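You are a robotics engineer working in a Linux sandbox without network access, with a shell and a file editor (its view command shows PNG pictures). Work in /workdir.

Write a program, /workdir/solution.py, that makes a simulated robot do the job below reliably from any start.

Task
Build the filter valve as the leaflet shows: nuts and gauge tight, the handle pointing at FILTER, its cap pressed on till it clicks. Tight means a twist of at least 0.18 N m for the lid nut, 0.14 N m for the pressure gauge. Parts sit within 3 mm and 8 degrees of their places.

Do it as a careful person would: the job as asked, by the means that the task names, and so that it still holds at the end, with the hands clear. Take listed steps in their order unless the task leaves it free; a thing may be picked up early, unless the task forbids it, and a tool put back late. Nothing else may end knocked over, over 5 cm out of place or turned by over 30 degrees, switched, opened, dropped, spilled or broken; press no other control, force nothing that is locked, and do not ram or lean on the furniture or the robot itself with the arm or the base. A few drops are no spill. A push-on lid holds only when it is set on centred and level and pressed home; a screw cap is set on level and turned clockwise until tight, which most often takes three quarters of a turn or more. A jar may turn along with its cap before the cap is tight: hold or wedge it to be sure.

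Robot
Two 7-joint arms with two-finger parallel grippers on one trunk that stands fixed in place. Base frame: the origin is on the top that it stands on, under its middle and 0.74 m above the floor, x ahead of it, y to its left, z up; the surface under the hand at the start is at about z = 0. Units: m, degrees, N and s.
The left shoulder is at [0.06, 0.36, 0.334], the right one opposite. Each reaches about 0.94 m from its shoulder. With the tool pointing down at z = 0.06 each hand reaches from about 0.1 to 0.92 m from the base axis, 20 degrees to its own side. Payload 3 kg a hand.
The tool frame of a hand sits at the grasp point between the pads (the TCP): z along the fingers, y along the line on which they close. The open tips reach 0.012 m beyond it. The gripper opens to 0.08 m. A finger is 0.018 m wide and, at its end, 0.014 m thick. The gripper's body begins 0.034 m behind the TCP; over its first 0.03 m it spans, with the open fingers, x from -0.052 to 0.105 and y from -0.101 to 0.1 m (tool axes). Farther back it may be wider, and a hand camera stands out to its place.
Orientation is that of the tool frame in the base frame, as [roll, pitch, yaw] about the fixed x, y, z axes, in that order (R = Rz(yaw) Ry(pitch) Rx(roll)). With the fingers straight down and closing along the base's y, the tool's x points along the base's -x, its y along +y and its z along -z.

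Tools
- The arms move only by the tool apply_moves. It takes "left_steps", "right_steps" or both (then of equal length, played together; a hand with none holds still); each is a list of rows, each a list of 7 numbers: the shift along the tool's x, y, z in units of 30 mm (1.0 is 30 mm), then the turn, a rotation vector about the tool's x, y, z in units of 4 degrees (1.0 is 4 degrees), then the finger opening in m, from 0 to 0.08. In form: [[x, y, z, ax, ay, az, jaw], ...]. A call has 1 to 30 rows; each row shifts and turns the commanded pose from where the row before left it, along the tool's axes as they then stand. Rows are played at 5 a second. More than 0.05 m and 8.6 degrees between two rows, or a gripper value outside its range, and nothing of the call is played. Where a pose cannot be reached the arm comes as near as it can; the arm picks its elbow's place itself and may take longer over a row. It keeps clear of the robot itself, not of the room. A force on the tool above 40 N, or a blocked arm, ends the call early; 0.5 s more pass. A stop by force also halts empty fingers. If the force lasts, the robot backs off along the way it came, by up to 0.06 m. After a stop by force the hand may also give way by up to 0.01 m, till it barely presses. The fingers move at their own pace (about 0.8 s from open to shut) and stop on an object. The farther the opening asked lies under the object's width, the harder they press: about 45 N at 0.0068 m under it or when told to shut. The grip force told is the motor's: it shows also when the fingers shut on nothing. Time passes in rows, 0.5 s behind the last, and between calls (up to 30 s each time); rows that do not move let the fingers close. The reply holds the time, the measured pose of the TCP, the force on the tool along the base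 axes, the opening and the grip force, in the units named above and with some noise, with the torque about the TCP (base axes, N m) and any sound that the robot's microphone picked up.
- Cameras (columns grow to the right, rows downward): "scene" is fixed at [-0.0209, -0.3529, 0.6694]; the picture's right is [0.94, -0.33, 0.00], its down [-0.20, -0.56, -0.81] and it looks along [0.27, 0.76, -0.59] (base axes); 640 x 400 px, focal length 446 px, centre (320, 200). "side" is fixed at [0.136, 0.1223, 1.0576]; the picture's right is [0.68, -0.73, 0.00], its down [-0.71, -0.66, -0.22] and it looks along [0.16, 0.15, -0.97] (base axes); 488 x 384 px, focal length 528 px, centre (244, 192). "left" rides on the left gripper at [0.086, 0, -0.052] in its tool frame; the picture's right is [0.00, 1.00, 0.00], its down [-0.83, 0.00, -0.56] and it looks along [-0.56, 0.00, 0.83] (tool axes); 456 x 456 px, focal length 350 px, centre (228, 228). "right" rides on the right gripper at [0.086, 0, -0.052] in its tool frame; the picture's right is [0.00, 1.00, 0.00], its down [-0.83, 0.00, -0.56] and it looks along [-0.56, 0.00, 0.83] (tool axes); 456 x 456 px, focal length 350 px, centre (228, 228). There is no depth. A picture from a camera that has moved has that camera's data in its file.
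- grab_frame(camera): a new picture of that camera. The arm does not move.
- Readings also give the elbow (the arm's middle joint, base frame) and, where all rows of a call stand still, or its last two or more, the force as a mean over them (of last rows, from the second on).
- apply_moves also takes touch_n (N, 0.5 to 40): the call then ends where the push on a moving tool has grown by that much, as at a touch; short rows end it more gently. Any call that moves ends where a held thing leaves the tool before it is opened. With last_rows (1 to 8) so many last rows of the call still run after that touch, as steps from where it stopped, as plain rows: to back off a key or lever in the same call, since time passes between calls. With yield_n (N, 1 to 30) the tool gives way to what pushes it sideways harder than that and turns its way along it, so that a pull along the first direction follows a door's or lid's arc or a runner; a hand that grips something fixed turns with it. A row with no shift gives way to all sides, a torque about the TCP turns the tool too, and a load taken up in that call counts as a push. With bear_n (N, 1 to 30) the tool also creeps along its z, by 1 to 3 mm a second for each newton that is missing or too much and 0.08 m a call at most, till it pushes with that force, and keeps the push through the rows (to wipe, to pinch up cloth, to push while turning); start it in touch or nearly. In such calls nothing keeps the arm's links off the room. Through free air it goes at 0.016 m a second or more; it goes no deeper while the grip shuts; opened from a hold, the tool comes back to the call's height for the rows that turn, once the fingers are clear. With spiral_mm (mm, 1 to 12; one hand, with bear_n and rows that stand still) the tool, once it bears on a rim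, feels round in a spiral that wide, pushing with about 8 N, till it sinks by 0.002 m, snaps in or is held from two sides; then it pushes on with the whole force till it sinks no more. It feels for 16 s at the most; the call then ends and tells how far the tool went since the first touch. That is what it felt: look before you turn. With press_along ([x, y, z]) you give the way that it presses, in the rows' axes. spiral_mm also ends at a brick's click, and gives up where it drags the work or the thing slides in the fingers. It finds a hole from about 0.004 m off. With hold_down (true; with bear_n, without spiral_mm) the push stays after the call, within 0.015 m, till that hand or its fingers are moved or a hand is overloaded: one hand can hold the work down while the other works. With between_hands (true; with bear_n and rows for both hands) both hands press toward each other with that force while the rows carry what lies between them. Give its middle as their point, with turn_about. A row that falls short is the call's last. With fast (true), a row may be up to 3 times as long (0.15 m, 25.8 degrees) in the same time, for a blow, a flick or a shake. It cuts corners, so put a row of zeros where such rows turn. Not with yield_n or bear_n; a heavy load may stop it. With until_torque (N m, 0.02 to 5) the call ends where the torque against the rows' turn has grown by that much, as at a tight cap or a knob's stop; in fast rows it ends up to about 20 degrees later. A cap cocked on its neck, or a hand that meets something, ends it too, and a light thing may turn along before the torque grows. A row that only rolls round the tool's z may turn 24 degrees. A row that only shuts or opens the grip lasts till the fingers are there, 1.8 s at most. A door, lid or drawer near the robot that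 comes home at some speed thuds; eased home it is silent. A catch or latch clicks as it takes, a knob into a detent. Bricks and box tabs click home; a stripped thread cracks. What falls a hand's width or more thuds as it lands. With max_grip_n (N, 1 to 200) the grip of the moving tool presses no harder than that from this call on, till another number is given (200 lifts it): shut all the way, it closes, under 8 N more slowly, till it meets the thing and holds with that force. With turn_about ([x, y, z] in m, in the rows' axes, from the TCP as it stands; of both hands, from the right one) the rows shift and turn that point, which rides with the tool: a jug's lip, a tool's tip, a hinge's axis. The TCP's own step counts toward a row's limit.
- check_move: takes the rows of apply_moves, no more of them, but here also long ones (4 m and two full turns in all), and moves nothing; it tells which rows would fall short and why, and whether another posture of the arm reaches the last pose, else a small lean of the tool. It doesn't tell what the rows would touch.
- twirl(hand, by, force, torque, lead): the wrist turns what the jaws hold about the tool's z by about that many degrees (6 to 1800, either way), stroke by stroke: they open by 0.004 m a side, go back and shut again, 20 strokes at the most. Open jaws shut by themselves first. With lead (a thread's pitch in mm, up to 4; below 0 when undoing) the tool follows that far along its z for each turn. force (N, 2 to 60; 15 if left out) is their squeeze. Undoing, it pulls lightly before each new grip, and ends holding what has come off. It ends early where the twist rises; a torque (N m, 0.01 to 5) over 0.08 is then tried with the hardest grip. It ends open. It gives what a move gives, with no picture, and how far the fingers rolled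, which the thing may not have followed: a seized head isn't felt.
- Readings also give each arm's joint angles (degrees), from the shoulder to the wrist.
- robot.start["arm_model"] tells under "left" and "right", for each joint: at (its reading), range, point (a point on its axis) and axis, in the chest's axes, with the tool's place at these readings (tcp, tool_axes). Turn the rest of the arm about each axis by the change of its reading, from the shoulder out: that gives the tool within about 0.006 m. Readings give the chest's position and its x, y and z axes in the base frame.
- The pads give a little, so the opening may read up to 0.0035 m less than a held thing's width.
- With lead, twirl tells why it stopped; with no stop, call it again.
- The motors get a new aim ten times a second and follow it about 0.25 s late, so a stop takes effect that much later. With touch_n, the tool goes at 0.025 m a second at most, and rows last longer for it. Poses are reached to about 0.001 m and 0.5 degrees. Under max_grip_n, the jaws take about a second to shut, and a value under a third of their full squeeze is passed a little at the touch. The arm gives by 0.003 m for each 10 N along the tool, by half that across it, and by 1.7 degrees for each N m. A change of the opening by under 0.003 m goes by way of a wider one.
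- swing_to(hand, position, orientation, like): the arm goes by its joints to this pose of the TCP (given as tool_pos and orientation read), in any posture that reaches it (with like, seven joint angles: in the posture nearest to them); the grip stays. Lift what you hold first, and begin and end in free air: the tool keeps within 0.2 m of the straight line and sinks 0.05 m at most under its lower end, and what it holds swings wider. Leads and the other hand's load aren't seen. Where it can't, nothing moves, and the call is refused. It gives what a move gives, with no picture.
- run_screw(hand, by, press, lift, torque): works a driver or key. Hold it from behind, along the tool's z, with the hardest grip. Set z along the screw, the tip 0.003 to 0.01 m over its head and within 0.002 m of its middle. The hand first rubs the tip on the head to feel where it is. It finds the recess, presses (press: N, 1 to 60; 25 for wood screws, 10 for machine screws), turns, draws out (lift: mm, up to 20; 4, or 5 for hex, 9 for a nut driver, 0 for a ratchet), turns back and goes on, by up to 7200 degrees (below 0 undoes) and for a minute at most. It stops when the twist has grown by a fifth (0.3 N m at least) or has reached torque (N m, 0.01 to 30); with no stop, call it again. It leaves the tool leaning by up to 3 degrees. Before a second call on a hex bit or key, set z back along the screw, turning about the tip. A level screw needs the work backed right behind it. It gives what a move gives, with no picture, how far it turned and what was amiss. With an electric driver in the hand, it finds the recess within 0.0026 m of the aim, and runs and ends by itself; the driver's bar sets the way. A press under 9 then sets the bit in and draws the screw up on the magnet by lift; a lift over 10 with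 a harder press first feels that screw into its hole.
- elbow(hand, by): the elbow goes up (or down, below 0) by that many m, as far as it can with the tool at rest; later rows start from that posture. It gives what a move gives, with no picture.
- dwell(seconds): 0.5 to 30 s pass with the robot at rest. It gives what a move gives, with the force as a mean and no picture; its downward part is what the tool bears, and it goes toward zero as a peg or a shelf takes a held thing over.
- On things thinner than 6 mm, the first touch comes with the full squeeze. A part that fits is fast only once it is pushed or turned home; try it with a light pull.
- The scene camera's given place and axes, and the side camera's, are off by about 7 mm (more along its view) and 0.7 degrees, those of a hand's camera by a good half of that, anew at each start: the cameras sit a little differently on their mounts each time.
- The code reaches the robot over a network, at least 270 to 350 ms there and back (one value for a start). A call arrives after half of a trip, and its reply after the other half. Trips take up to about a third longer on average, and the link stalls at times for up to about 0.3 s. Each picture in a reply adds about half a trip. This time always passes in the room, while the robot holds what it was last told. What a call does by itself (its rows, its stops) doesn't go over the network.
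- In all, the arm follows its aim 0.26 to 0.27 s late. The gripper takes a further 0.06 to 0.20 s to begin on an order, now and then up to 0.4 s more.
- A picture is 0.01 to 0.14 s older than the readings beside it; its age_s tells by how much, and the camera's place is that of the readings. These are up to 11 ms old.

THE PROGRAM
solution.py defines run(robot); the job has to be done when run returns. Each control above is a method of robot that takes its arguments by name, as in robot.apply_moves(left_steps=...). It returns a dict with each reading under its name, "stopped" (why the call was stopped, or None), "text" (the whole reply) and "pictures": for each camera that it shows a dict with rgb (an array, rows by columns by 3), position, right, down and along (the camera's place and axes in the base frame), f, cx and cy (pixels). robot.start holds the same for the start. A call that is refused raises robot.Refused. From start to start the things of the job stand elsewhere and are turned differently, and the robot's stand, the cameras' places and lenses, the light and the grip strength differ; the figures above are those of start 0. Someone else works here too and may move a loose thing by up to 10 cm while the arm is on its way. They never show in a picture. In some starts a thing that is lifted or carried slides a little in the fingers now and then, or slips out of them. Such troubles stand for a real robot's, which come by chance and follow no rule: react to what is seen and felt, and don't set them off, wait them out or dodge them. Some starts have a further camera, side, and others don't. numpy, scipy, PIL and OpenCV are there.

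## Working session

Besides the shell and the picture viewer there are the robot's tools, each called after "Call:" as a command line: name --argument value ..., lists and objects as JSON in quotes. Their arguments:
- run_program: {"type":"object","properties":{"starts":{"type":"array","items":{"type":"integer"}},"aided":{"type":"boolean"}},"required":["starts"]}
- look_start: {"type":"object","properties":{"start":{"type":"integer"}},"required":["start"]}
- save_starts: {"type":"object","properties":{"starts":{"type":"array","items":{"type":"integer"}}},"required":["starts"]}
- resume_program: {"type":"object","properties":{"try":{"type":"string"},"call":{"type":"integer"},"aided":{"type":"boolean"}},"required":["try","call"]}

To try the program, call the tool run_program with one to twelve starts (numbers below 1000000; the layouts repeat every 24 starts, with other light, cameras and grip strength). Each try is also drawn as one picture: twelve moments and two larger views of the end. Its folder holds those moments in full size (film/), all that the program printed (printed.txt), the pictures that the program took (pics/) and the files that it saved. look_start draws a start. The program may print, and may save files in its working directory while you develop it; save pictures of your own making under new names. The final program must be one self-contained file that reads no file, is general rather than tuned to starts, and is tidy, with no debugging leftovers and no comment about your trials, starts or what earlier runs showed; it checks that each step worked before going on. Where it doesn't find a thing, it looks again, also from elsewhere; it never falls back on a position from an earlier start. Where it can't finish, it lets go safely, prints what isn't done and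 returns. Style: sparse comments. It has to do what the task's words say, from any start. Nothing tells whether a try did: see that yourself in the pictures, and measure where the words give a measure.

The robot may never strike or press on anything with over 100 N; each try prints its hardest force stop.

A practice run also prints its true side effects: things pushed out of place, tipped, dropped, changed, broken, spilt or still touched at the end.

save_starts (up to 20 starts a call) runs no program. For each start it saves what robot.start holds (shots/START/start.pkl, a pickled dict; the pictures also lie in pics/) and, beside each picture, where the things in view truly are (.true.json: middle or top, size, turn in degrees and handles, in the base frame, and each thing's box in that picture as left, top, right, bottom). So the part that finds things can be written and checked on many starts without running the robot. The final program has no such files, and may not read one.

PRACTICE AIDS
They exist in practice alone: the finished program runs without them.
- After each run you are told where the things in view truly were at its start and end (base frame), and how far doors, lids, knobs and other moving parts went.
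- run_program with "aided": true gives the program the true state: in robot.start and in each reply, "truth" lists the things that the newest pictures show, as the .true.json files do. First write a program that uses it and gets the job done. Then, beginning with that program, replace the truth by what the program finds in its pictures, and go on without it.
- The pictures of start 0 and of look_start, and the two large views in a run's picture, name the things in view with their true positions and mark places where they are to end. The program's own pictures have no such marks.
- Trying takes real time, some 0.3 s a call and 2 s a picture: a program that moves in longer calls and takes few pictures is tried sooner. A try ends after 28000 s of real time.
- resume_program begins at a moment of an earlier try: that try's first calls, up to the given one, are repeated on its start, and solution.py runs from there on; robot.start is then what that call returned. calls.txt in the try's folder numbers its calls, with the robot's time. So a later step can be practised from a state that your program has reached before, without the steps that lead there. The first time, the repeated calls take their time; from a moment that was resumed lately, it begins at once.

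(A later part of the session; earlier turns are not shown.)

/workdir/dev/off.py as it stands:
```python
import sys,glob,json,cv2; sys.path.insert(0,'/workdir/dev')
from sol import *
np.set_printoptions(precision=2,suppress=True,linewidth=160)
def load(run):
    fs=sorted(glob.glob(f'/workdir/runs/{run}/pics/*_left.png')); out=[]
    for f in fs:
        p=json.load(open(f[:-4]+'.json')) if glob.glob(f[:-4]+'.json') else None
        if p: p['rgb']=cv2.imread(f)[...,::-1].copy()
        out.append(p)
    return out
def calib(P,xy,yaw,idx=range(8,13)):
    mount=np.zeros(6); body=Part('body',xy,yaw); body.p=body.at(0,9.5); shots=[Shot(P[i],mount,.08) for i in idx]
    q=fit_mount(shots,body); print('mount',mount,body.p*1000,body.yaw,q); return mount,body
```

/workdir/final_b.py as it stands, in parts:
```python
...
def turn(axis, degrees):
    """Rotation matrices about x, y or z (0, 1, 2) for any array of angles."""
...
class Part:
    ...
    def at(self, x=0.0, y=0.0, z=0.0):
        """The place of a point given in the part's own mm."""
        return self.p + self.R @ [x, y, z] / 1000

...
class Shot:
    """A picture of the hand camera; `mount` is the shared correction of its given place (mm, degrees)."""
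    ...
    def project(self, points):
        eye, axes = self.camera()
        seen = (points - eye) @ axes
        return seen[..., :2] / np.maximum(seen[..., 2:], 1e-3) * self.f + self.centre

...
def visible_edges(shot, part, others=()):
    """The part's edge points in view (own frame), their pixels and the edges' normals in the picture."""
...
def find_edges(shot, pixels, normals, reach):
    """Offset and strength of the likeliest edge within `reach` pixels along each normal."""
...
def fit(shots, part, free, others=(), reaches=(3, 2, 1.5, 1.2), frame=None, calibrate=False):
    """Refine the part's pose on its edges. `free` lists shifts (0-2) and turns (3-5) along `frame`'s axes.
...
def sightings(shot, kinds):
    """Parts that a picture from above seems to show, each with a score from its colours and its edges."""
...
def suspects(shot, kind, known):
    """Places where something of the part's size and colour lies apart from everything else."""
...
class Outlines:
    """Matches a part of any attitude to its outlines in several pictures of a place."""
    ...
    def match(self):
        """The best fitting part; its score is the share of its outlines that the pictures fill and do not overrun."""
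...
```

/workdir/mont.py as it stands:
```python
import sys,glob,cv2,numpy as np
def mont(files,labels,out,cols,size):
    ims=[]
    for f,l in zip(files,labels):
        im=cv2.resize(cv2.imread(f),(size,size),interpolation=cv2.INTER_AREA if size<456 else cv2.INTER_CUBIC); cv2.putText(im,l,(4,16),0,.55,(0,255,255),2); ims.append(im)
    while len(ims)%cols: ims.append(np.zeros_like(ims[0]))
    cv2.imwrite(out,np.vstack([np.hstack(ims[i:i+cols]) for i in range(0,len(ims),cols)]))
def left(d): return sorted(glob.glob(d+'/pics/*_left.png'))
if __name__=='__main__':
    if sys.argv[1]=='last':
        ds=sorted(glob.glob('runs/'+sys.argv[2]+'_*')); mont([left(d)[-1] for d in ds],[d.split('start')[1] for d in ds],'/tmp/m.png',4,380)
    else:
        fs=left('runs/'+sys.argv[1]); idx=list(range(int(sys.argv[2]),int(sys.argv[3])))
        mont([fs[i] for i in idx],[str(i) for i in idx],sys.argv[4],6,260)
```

View /tmp/m.png

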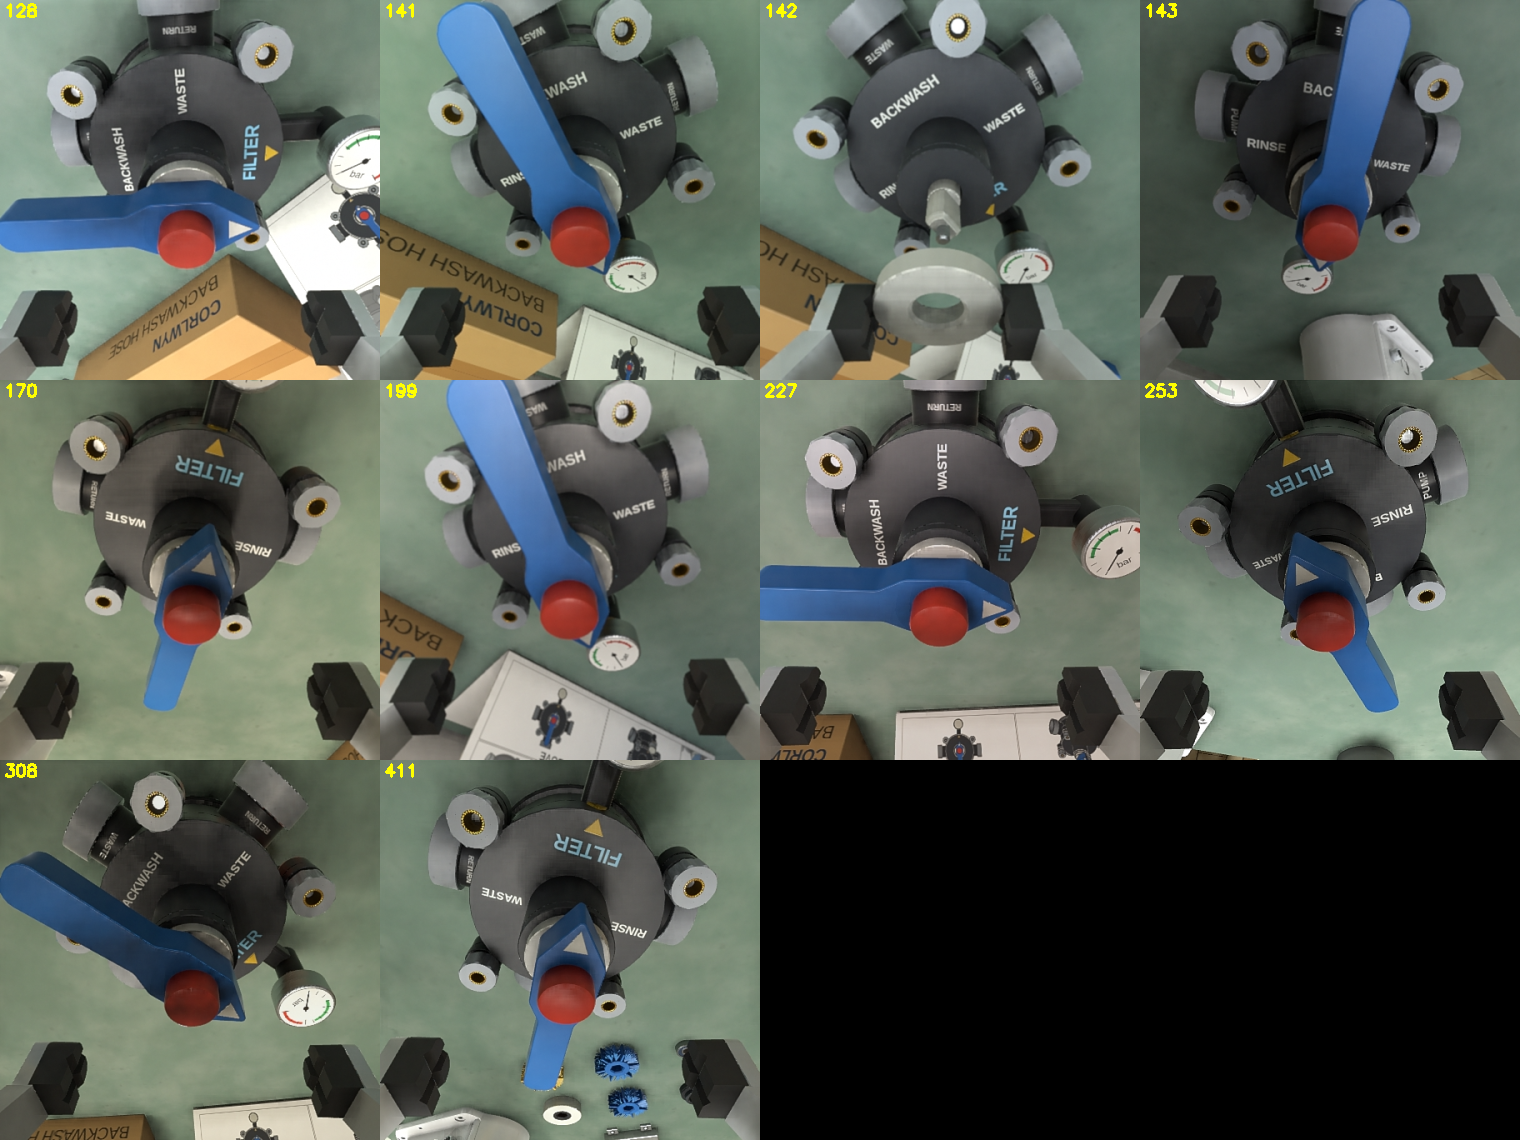

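View /tmp/m2.png

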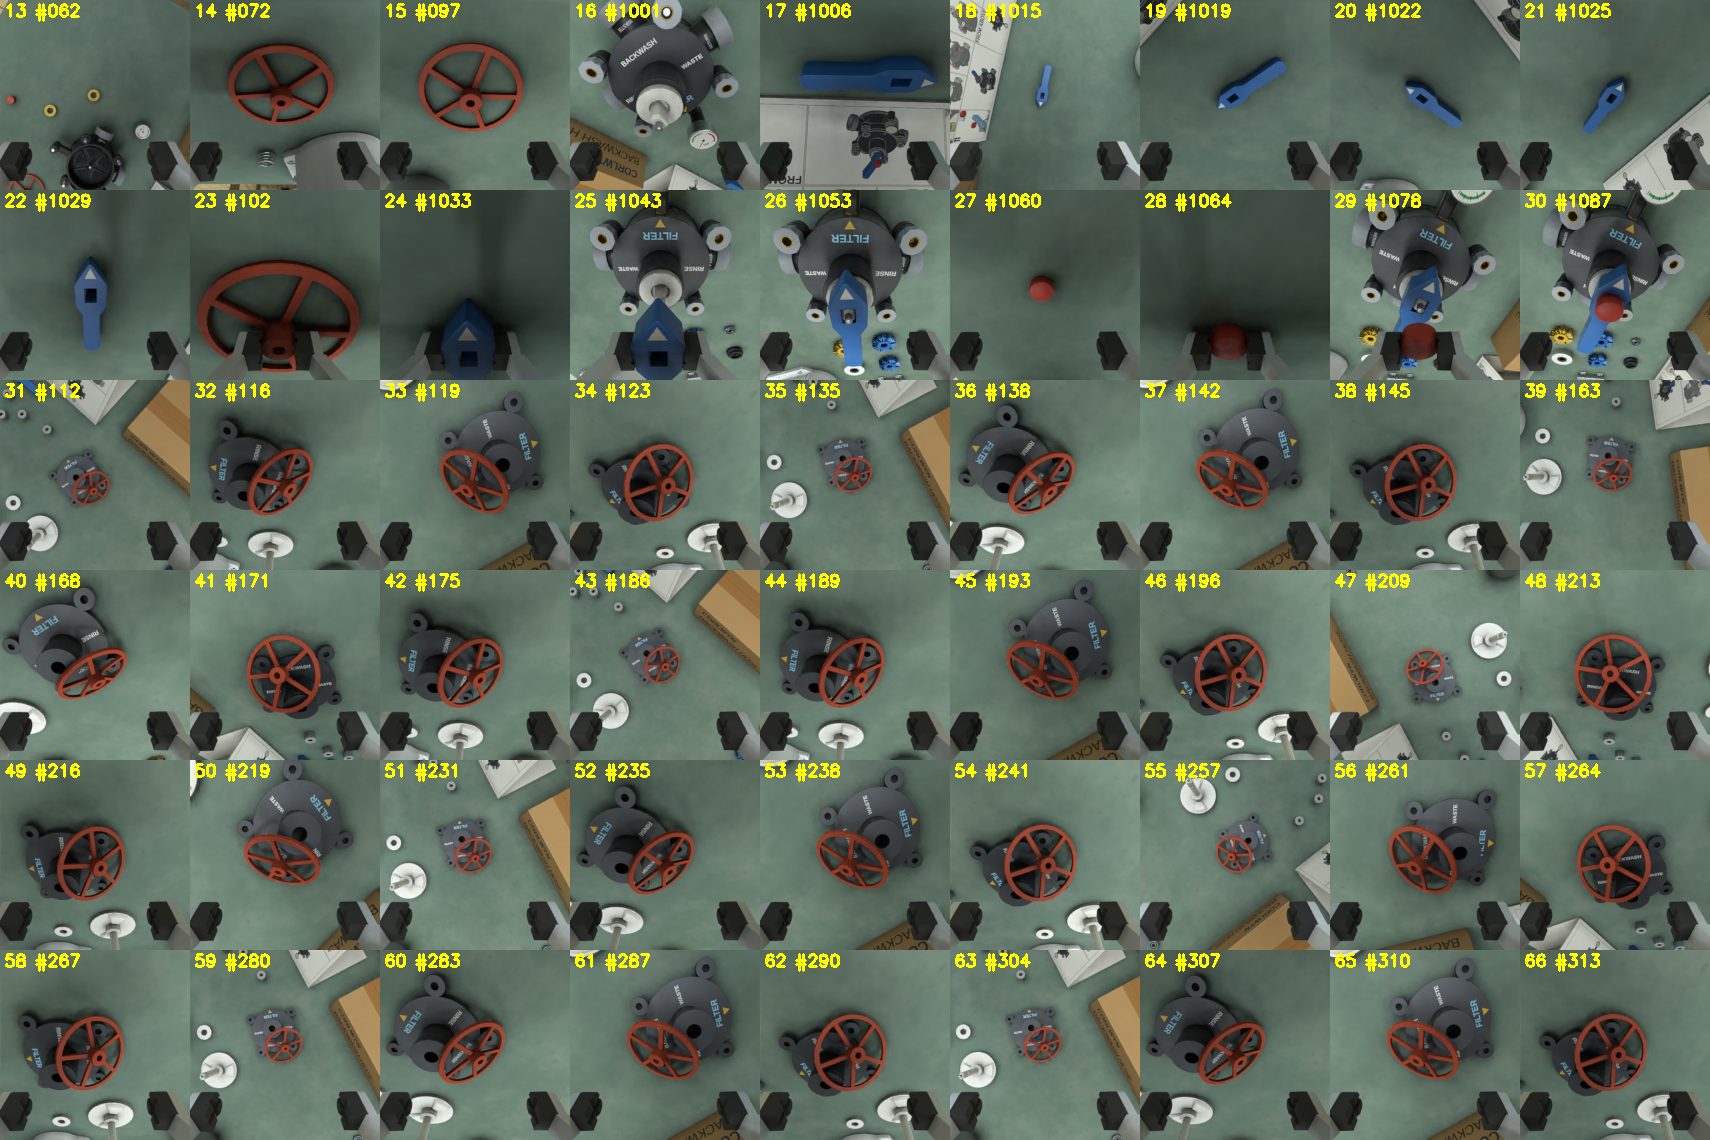

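```bash
cd /workdir; sed -i "s|def left(d): return sorted(glob.glob(d+'/pics/\*_left.png'))|def left(d): return sorted(glob.glob(d+'/pics/*_left.png'),key=lambda f:int(f.split('/')[-1].split('_')[0]))|" mont.py; sed -i "s|/pics/\*_left.png')); out|/pics/*_left.png'),key=lambda f:int(f.split('/')[-1].split('_')[0])); out|" dev/off.py
cd dev; cat > g142.py <<'EOF'
from off import *
import os
fs=sorted(glob.glob('/workdir/runs/035_start142/pics/*_left.png'),key=lambda f:int(f.split('/')[-1].split('_')[0])); N=[int(f.split('/')[-1].split('_')[0]) for f in fs]
P=load('035_start142'); mount,body=calib(P,(.31,.635),-86)
lid=Part('lid',(.349,.188),161); lid.p=lid.at(0,-3.5); parts=[]
for n in (112,135,163,186,209,231,257,280,304):
    i=N.index(n); sh=[Shot(P[k],mount,.08) for k in range(i,i+4)]
    pl=suspects(sh[0],'gasket',[body,lid]); up=sightings(sh[0],['gasket'])
    if not len(pl): pl=[up[0].p]
    g=Outlines(sh,'gasket',pl[0],[body,lid]).match(); a=f'{n} outl hub {g.at(z=11.5)*1000} axis {g.R[:,2]} s{g.score:.2f}'
    best=(0,); p0,R0=g.p,g.R; ex=Part('gasket',(0,0)); ex.p,ex.R=p0,R0; parts.append(ex)
    for y in range(0,72,8):
        g.p,g.R=p0,R0@turn(2,y); q=fit(sh[1:],g,range(6),reaches=(8,5,3,2,1.5,1.2)); best=max(best,(q,g.p,g.R),key=itemgetter(0))
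    q,g.p,g.R=best; print(a,f'| edges hub {g.at(z=11.5)*1000} axis {g.R[:,2]} q{q:.2f}')
    parts.append(g)
import pickle; pickle.dump(parts,open('/tmp/g142.pkl','wb'))
EOF
OMP_NUM_THREADS=1 timeout 500 python g142.py; cd ..; python - <<'EOF'
from mont import *
fs=left('runs/035_start142'); N=[int(f.split('/')[-1].split('_')[0]) for f in fs]; i=N.index(313)+1
a=fs[i:i+12]; fs=left('runs/035_start411'); b=fs[-6:]
fs=left('runs/035_start128'); c=fs[62:74]
al=a+b+c; mont(al,[f.split('start')[1].split('/')[0]+' #'+f.split('/')[-1].split('_')[0] for f in al],'/tmp/m2.png',6,240)
EOF
```

```text
mount [ 3.9   0.2   1.91  0.25 -0.01  0.28] [319.56 635.44   0.  ] -86.09153420611125 0.7310308218002319
112 outl hub [352.35 149.65  28.19] axis [ 0.1   0.58 -0.81] s0.97 | edges hub [352.12 146.84  30.77] axis [ 0.11  0.55 -0.83] q0.82
135 outl hub [352.33 148.52  26.52] axis [-0.05  0.58 -0.81] s0.99 | edges hub [351.76 147.11  27.15] axis [-0.05  0.55 -0.83] q0.83
163 outl hub [351.54 148.24  26.42] axis [-0.02  0.56 -0.83] s0.98 | edges hub [351.83 147.13  27.82] axis [-0.05  0.56 -0.83] q0.96
186 outl hub [352.02 149.31  26.55] axis [-0.05  0.55 -0.83] s0.97 | edges hub [351.72 148.05  27.54] axis [-0.05  0.56 -0.83] q0.83
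209 outl hub [352.23 149.99  27.34] axis [-0.03  0.58 -0.81] s0.99 | edges hub [351.85 148.25  28.59] axis [-0.04  0.55 -0.84] q0.86
231 outl hub [353.38 147.83  26.52] axis [-0.06  0.55 -0.83] s0.97 | edges hub [352.57 146.71  26.72] axis [-0.06  0.56 -0.82] q0.83
257 outl hub [352.01 148.07  26.2 ] axis [-0.04  0.56 -0.83] s0.98 | edges hub [352.24 145.46  28.98] axis [-0.01  0.54 -0.84] q0.92
280 outl hub [352.34 146.52  26.55] axis [-0.05  0.57 -0.82] s0.98 | edges hub [351.93 145.48  27.07] axis [-0.05  0.56 -0.83] q0.88
304 outl hub [352.43 146.86  25.47] axis [-0.06  0.55 -0.83] s0.97 | edges hub [352.19 146.12  26.81] axis [-0.05  0.56 -0.83] q0.88
```

View /tmp/m2.png

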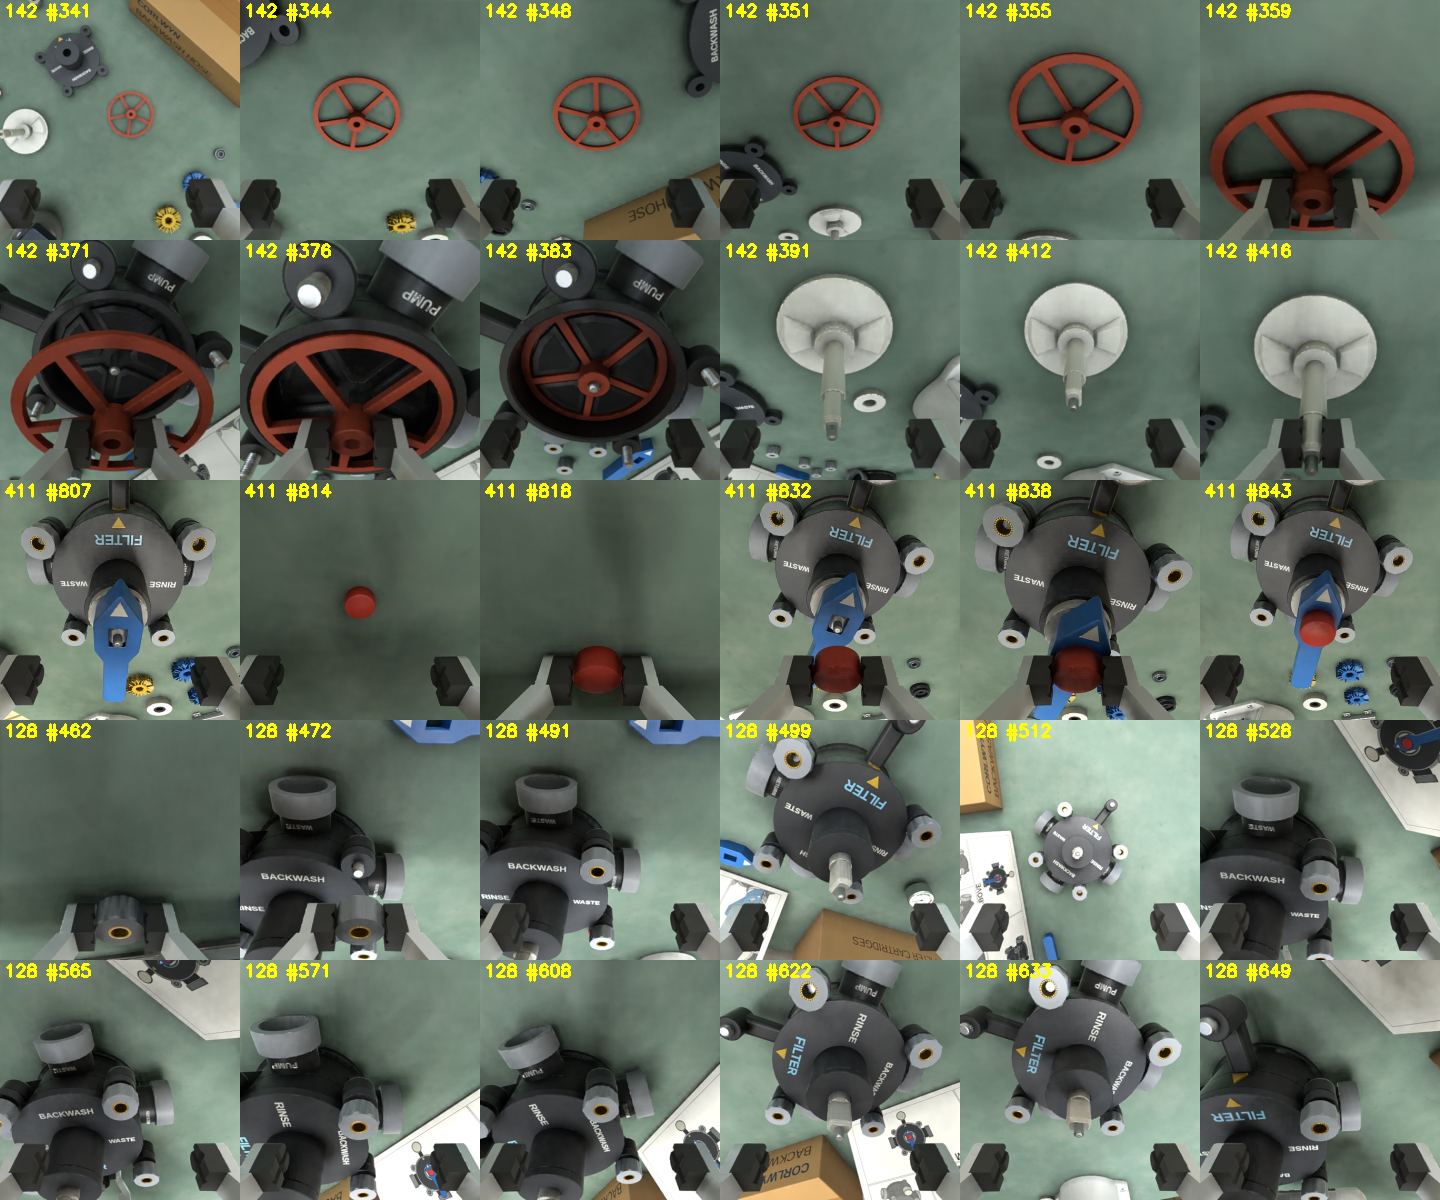

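```bash
cd /workdir/dev; OMP_NUM_THREADS=1 python - <<'EOF'
from off import *
import pickle
fs=sorted(glob.glob('/workdir/runs/035_start142/pics/*_left.png'),key=lambda f:int(f.split('/')[-1].split('_')[0])); N=[int(f.split('/')[-1].split('_')[0]) for f in fs]
P=load('035_start142'); mount=np.array([3.9,.2,1.91,.25,-.01,.28]); G=pickle.load(open('/tmp/g142.pkl','rb'))
for n,g in zip((112,135,163,186,209,231,257,280,304),G[::2]):
    i=N.index(n); sh=[Shot(P[k],mount,.08) for k in range(i+1,i+4)]; p0,R0=g.p,g.R; out=''
    for flip in (0,1):
        best=(0,)
        for y in range(0,72,8):
            g.p,g.R=(p0+R0[:,2]*.005,R0@turn(0,180)@turn(2,y)) if flip else (p0,R0@turn(2,y))
            q=fit(sh,g,range(6),reaches=(8,5,3,2,1.5,1.2)); best=max(best,(q,g.p,g.R),key=itemgetter(0))
        q,g.p,g.R=best
        hub=[]
        for s in sh:
            pts,px,nr=visible_edges(s,g); m=pts[:,2]>.01
            if m.any(): o,st=find_edges(s,px[m],nr[m],1.5); hub.append(round(float(np.mean((abs(o)<.9)*np.clip((st-.012)/.035,0,1))),2))
        out+=f' | flip{flip} axis z {g.R[2,2]:.2f} q{q:.2f} hub {hub}'
    print(n,out)
ims=[]
for n in (116,119,123,168):
    s=Shot(P[N.index(n)],mount,.08); c=s.project(G[1].p).astype(int); ims.append(cv2.resize(s.rgb[max(c[1]-100,0):c[1]+100,max(c[0]-100,0):c[0]+100,::-1],(360,360),interpolation=cv2.INTER_CUBIC))
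cv2.imwrite('/tmp/m2.png',np.hstack(ims))
EOF
sed -n '288,322p' ../runs/035_start142/calls.txt | awk '{printf "%s:%s:%s ",$1,$2,substr($4,1,5)}'
```

```text
112  | flip0 axis z -0.83 q0.82 hub [] | flip1 axis z 0.79 q0.88 hub [0.87, 0.94, 0.94]
135  | flip0 axis z -0.83 q0.83 hub [] | flip1 axis z 0.81 q0.85 hub [0.91, 0.86, 0.84]
163  | flip0 axis z -0.83 q0.95 hub [] | flip1 axis z 0.81 q0.86 hub [0.86, 0.95, 0.8]
186  | flip0 axis z -0.83 q0.83 hub [] | flip1 axis z 0.81 q0.88 hub [0.91, 0.86, 0.95]
209  | flip0 axis z -0.84 q0.84 hub [] | flip1 axis z 0.81 q0.87 hub [0.97, 0.94, 0.87]
231  | flip0 axis z -0.82 q0.84 hub [] | flip1 axis z 0.82 q0.83 hub [0.81, 0.76, 0.9]
257  | flip0 axis z -0.84 q0.90 hub [] | flip1 axis z 0.82 q0.84 hub [0.93, 0.98, 0.96]
280  | flip0 axis z -0.83 q0.88 hub [] | flip1 axis z 0.82 q0.87 hub [0.87, 0.91, 0.9]
304  | flip0 axis z -0.83 q0.86 hub [] | flip1 axis z 0.82 q0.87 hub [0.81, 0.9, 0.89]
288:578.3:swing 289:578.6:check 290:581.4:apply 291:584.4:apply 292:585.9:apply 293:589.5:apply 294:591.6:apply 295:593.8:swing 296:594.9:apply 297:595.2:grab_ 298:598.5:swing 299:599.6:apply 300:599.9:grab_ 301:603.7:swing 302:604.7:apply 303:605.1:grab_ 304:610.6:swing 305:611.7:apply 306:612.0:grab_ 307:614.3:swing 308:614.6:check 309:615.9:apply 310:616.2:grab_ 311:618.3:apply 312:621.5:apply 313:623.0:apply 314:623.3:grab_ 315:626.4:apply 316:631.7:swing 317:633.2:swing 318:634.8:swing 319:636.6:swing 320:638.5:swing 321:639.9:swing 322:641.0:swing 
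```

View /tmp/m2.png

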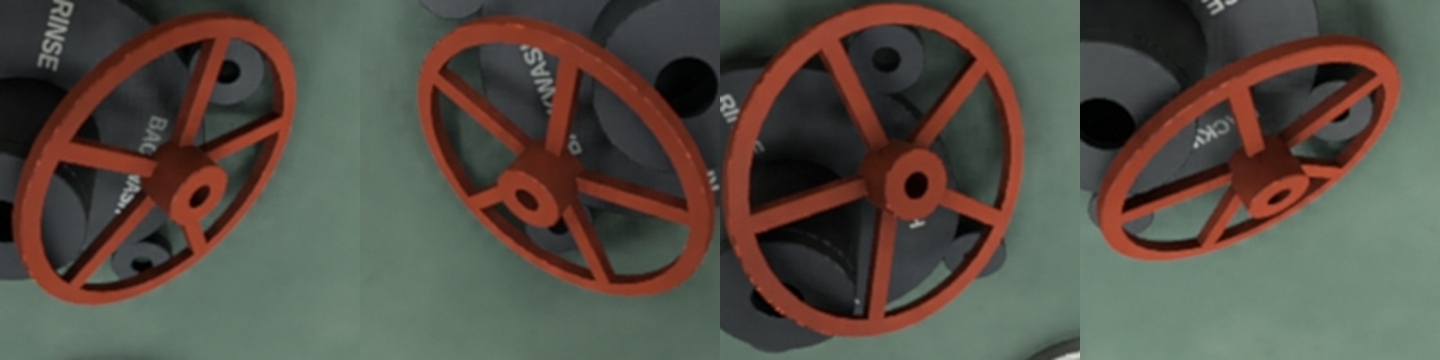

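```bash
cd /workdir; cmp solution.py final_b.py && echo same; wc -l solution.py; ls runs | tail -12; python -m pyflakes solution.py 2>&1 | head; grep -n "open(\|pickle\|np.load\|imread\|truth" solution.py | head
```

```text
same
2187 solution.py
034_start138
034_start139
035_start128
035_start141
035_start142
035_start143
035_start170
035_start199
035_start227
035_start253
035_start308
035_start411
python3.13: No module named pyflakes
```

```bash
cd /workdir; grep -n "#" solution.py | head -80; echo; sed -n 1,60p solution.py
```

```text
14:# ---------------------------------------------------------------- geometry
53:# ---------------------------------------------------------------- arm model
57:# Balls round the links of the right arm, which the left one mirrors: (link, x, y, z, radius).
148:# ---------------------------------------------------------------- the parts
255:# The gauge post, the lid's FILTER mark and the handle's tip all lie toward -y.
289:# The turn after which a part looks the same again; the round ones are left out.
325:# ---------------------------------------------------------------- measuring in pictures
539:# ---------------------------------------------------------------- finding things
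544:# Rings round a part's axis (radii and height in mm) and the colour that each has from above.
637:# ---------------------------------------------------------------- parts that have fallen
640:# The tilts at which a part can come to rest; rings and the spring are the same either way up.
753:# ---------------------------------------------------------------- room and motion
790:    # The trunk, which leans back, and the stands of the arms, as upright cylinders.
860:# The arm swings to the first of the poses and goes through the others by rows.
1142:# ---------------------------------------------------------------- keeping track of the table
1369:# ---------------------------------------------------------------- picking and placing
1371:# In mm: width between the pads, height of the TCP and of the pads' contact over the foot, lowest fingertip height.
1460:            # Its sectors show only faintly, so the turn known so far is tried as well.
1495:                # The last stretch down is felt for, and so left out of the poses that have to be clear.
1721:# ---------------------------------------------------------------- moving and holding the body
1723:# Where the right hand can hold the body: place and width (mm).
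1733:        # Rolled any farther, the right forearm would stand in the left hand's way.
1790:        # The palm sweeps round each stud and the gauge post.
1893:# ---------------------------------------------------------------- the job
1896:# name: kind, heights at which it has to enter, height where the hand leaves it, height where it ends (mm)
1901:# Heights (mm) of the stud's top, of the part set on and of the part home; its torque (N m) and squeeze (N);
1902:# where the body is held meanwhile.
1997:            # The torque stop needs a call that ends with a forward stroke.
2100:    # ------------------------------------------------------------ running the steps
2114:                # It may have dropped into its place; the step looks whether it has.

"""Builds the filter valve as its leaflet shows, with the left hand and its camera."""

from collections import namedtuple
from contextlib import suppress
from functools import cached_property
from operator import itemgetter

import cv2
import numpy as np
from scipy import linalg, ndimage, optimize
from scipy.spatial.transform import Rotation


# ---------------------------------------------------------------- geometry

def turn(axis, degrees):
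    """Rotation matrices about x, y or z (0, 1, 2) for any array of angles."""
    a = np.radians(np.asarray(degrees, float))
    i, j = (axis + 1) % 3, (axis + 2) % 3
    m = np.zeros(a.shape + (3, 3))
    m[..., axis, axis] = 1
    m[..., i, i] = m[..., j, j] = np.cos(a)
    m[..., j, i] = np.sin(a)
    m[..., i, j] = -np.sin(a)
    return m


def wrap(angle, period=360.0):
    return (angle + period / 2) % period - period / 2


def heading(v):
    return float(np.degrees(np.arctan2(v[1], v[0])))


def unit(degrees):
    return turn(2, degrees)[..., 0]


def rotvec(m):
    return Rotation.from_matrix(m).as_rotvec(degrees=True)


def from_rotvec(v):
    return Rotation.from_rotvec(v, degrees=True).as_matrix()


def tool_axes(yaw, lean=0.0, roll=0.0):
    """Fingers down with the camera toward `yaw`; lean tips the hand toward its camera, roll toward a finger."""
    return turn(2, yaw) @ turn(1, lean) @ turn(0, 180.0 + np.asarray(roll))


# ---------------------------------------------------------------- arm model

UPPER, CRANK, FOREARM, WRIST, FLANGE = 0.316, 0.0825, 0.384, 0.088, 0.207

# Balls round the links of the right arm, which the left one mirrors: (link, x, y, z, radius).
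BALLS = np.array([
    (1, 0, 0, -0.16, 0.058), (1, 0, -0.03, -0.09, 0.06), (1, 0, -0.07, 0, 0.06), (1, 0, 0, 0, 0.058),
    (2, 0, 0.07, 0, 0.06), (2, 0, 0.03, 0.09, 0.06), (2, 0, 0, 0.16, 0.058),
```

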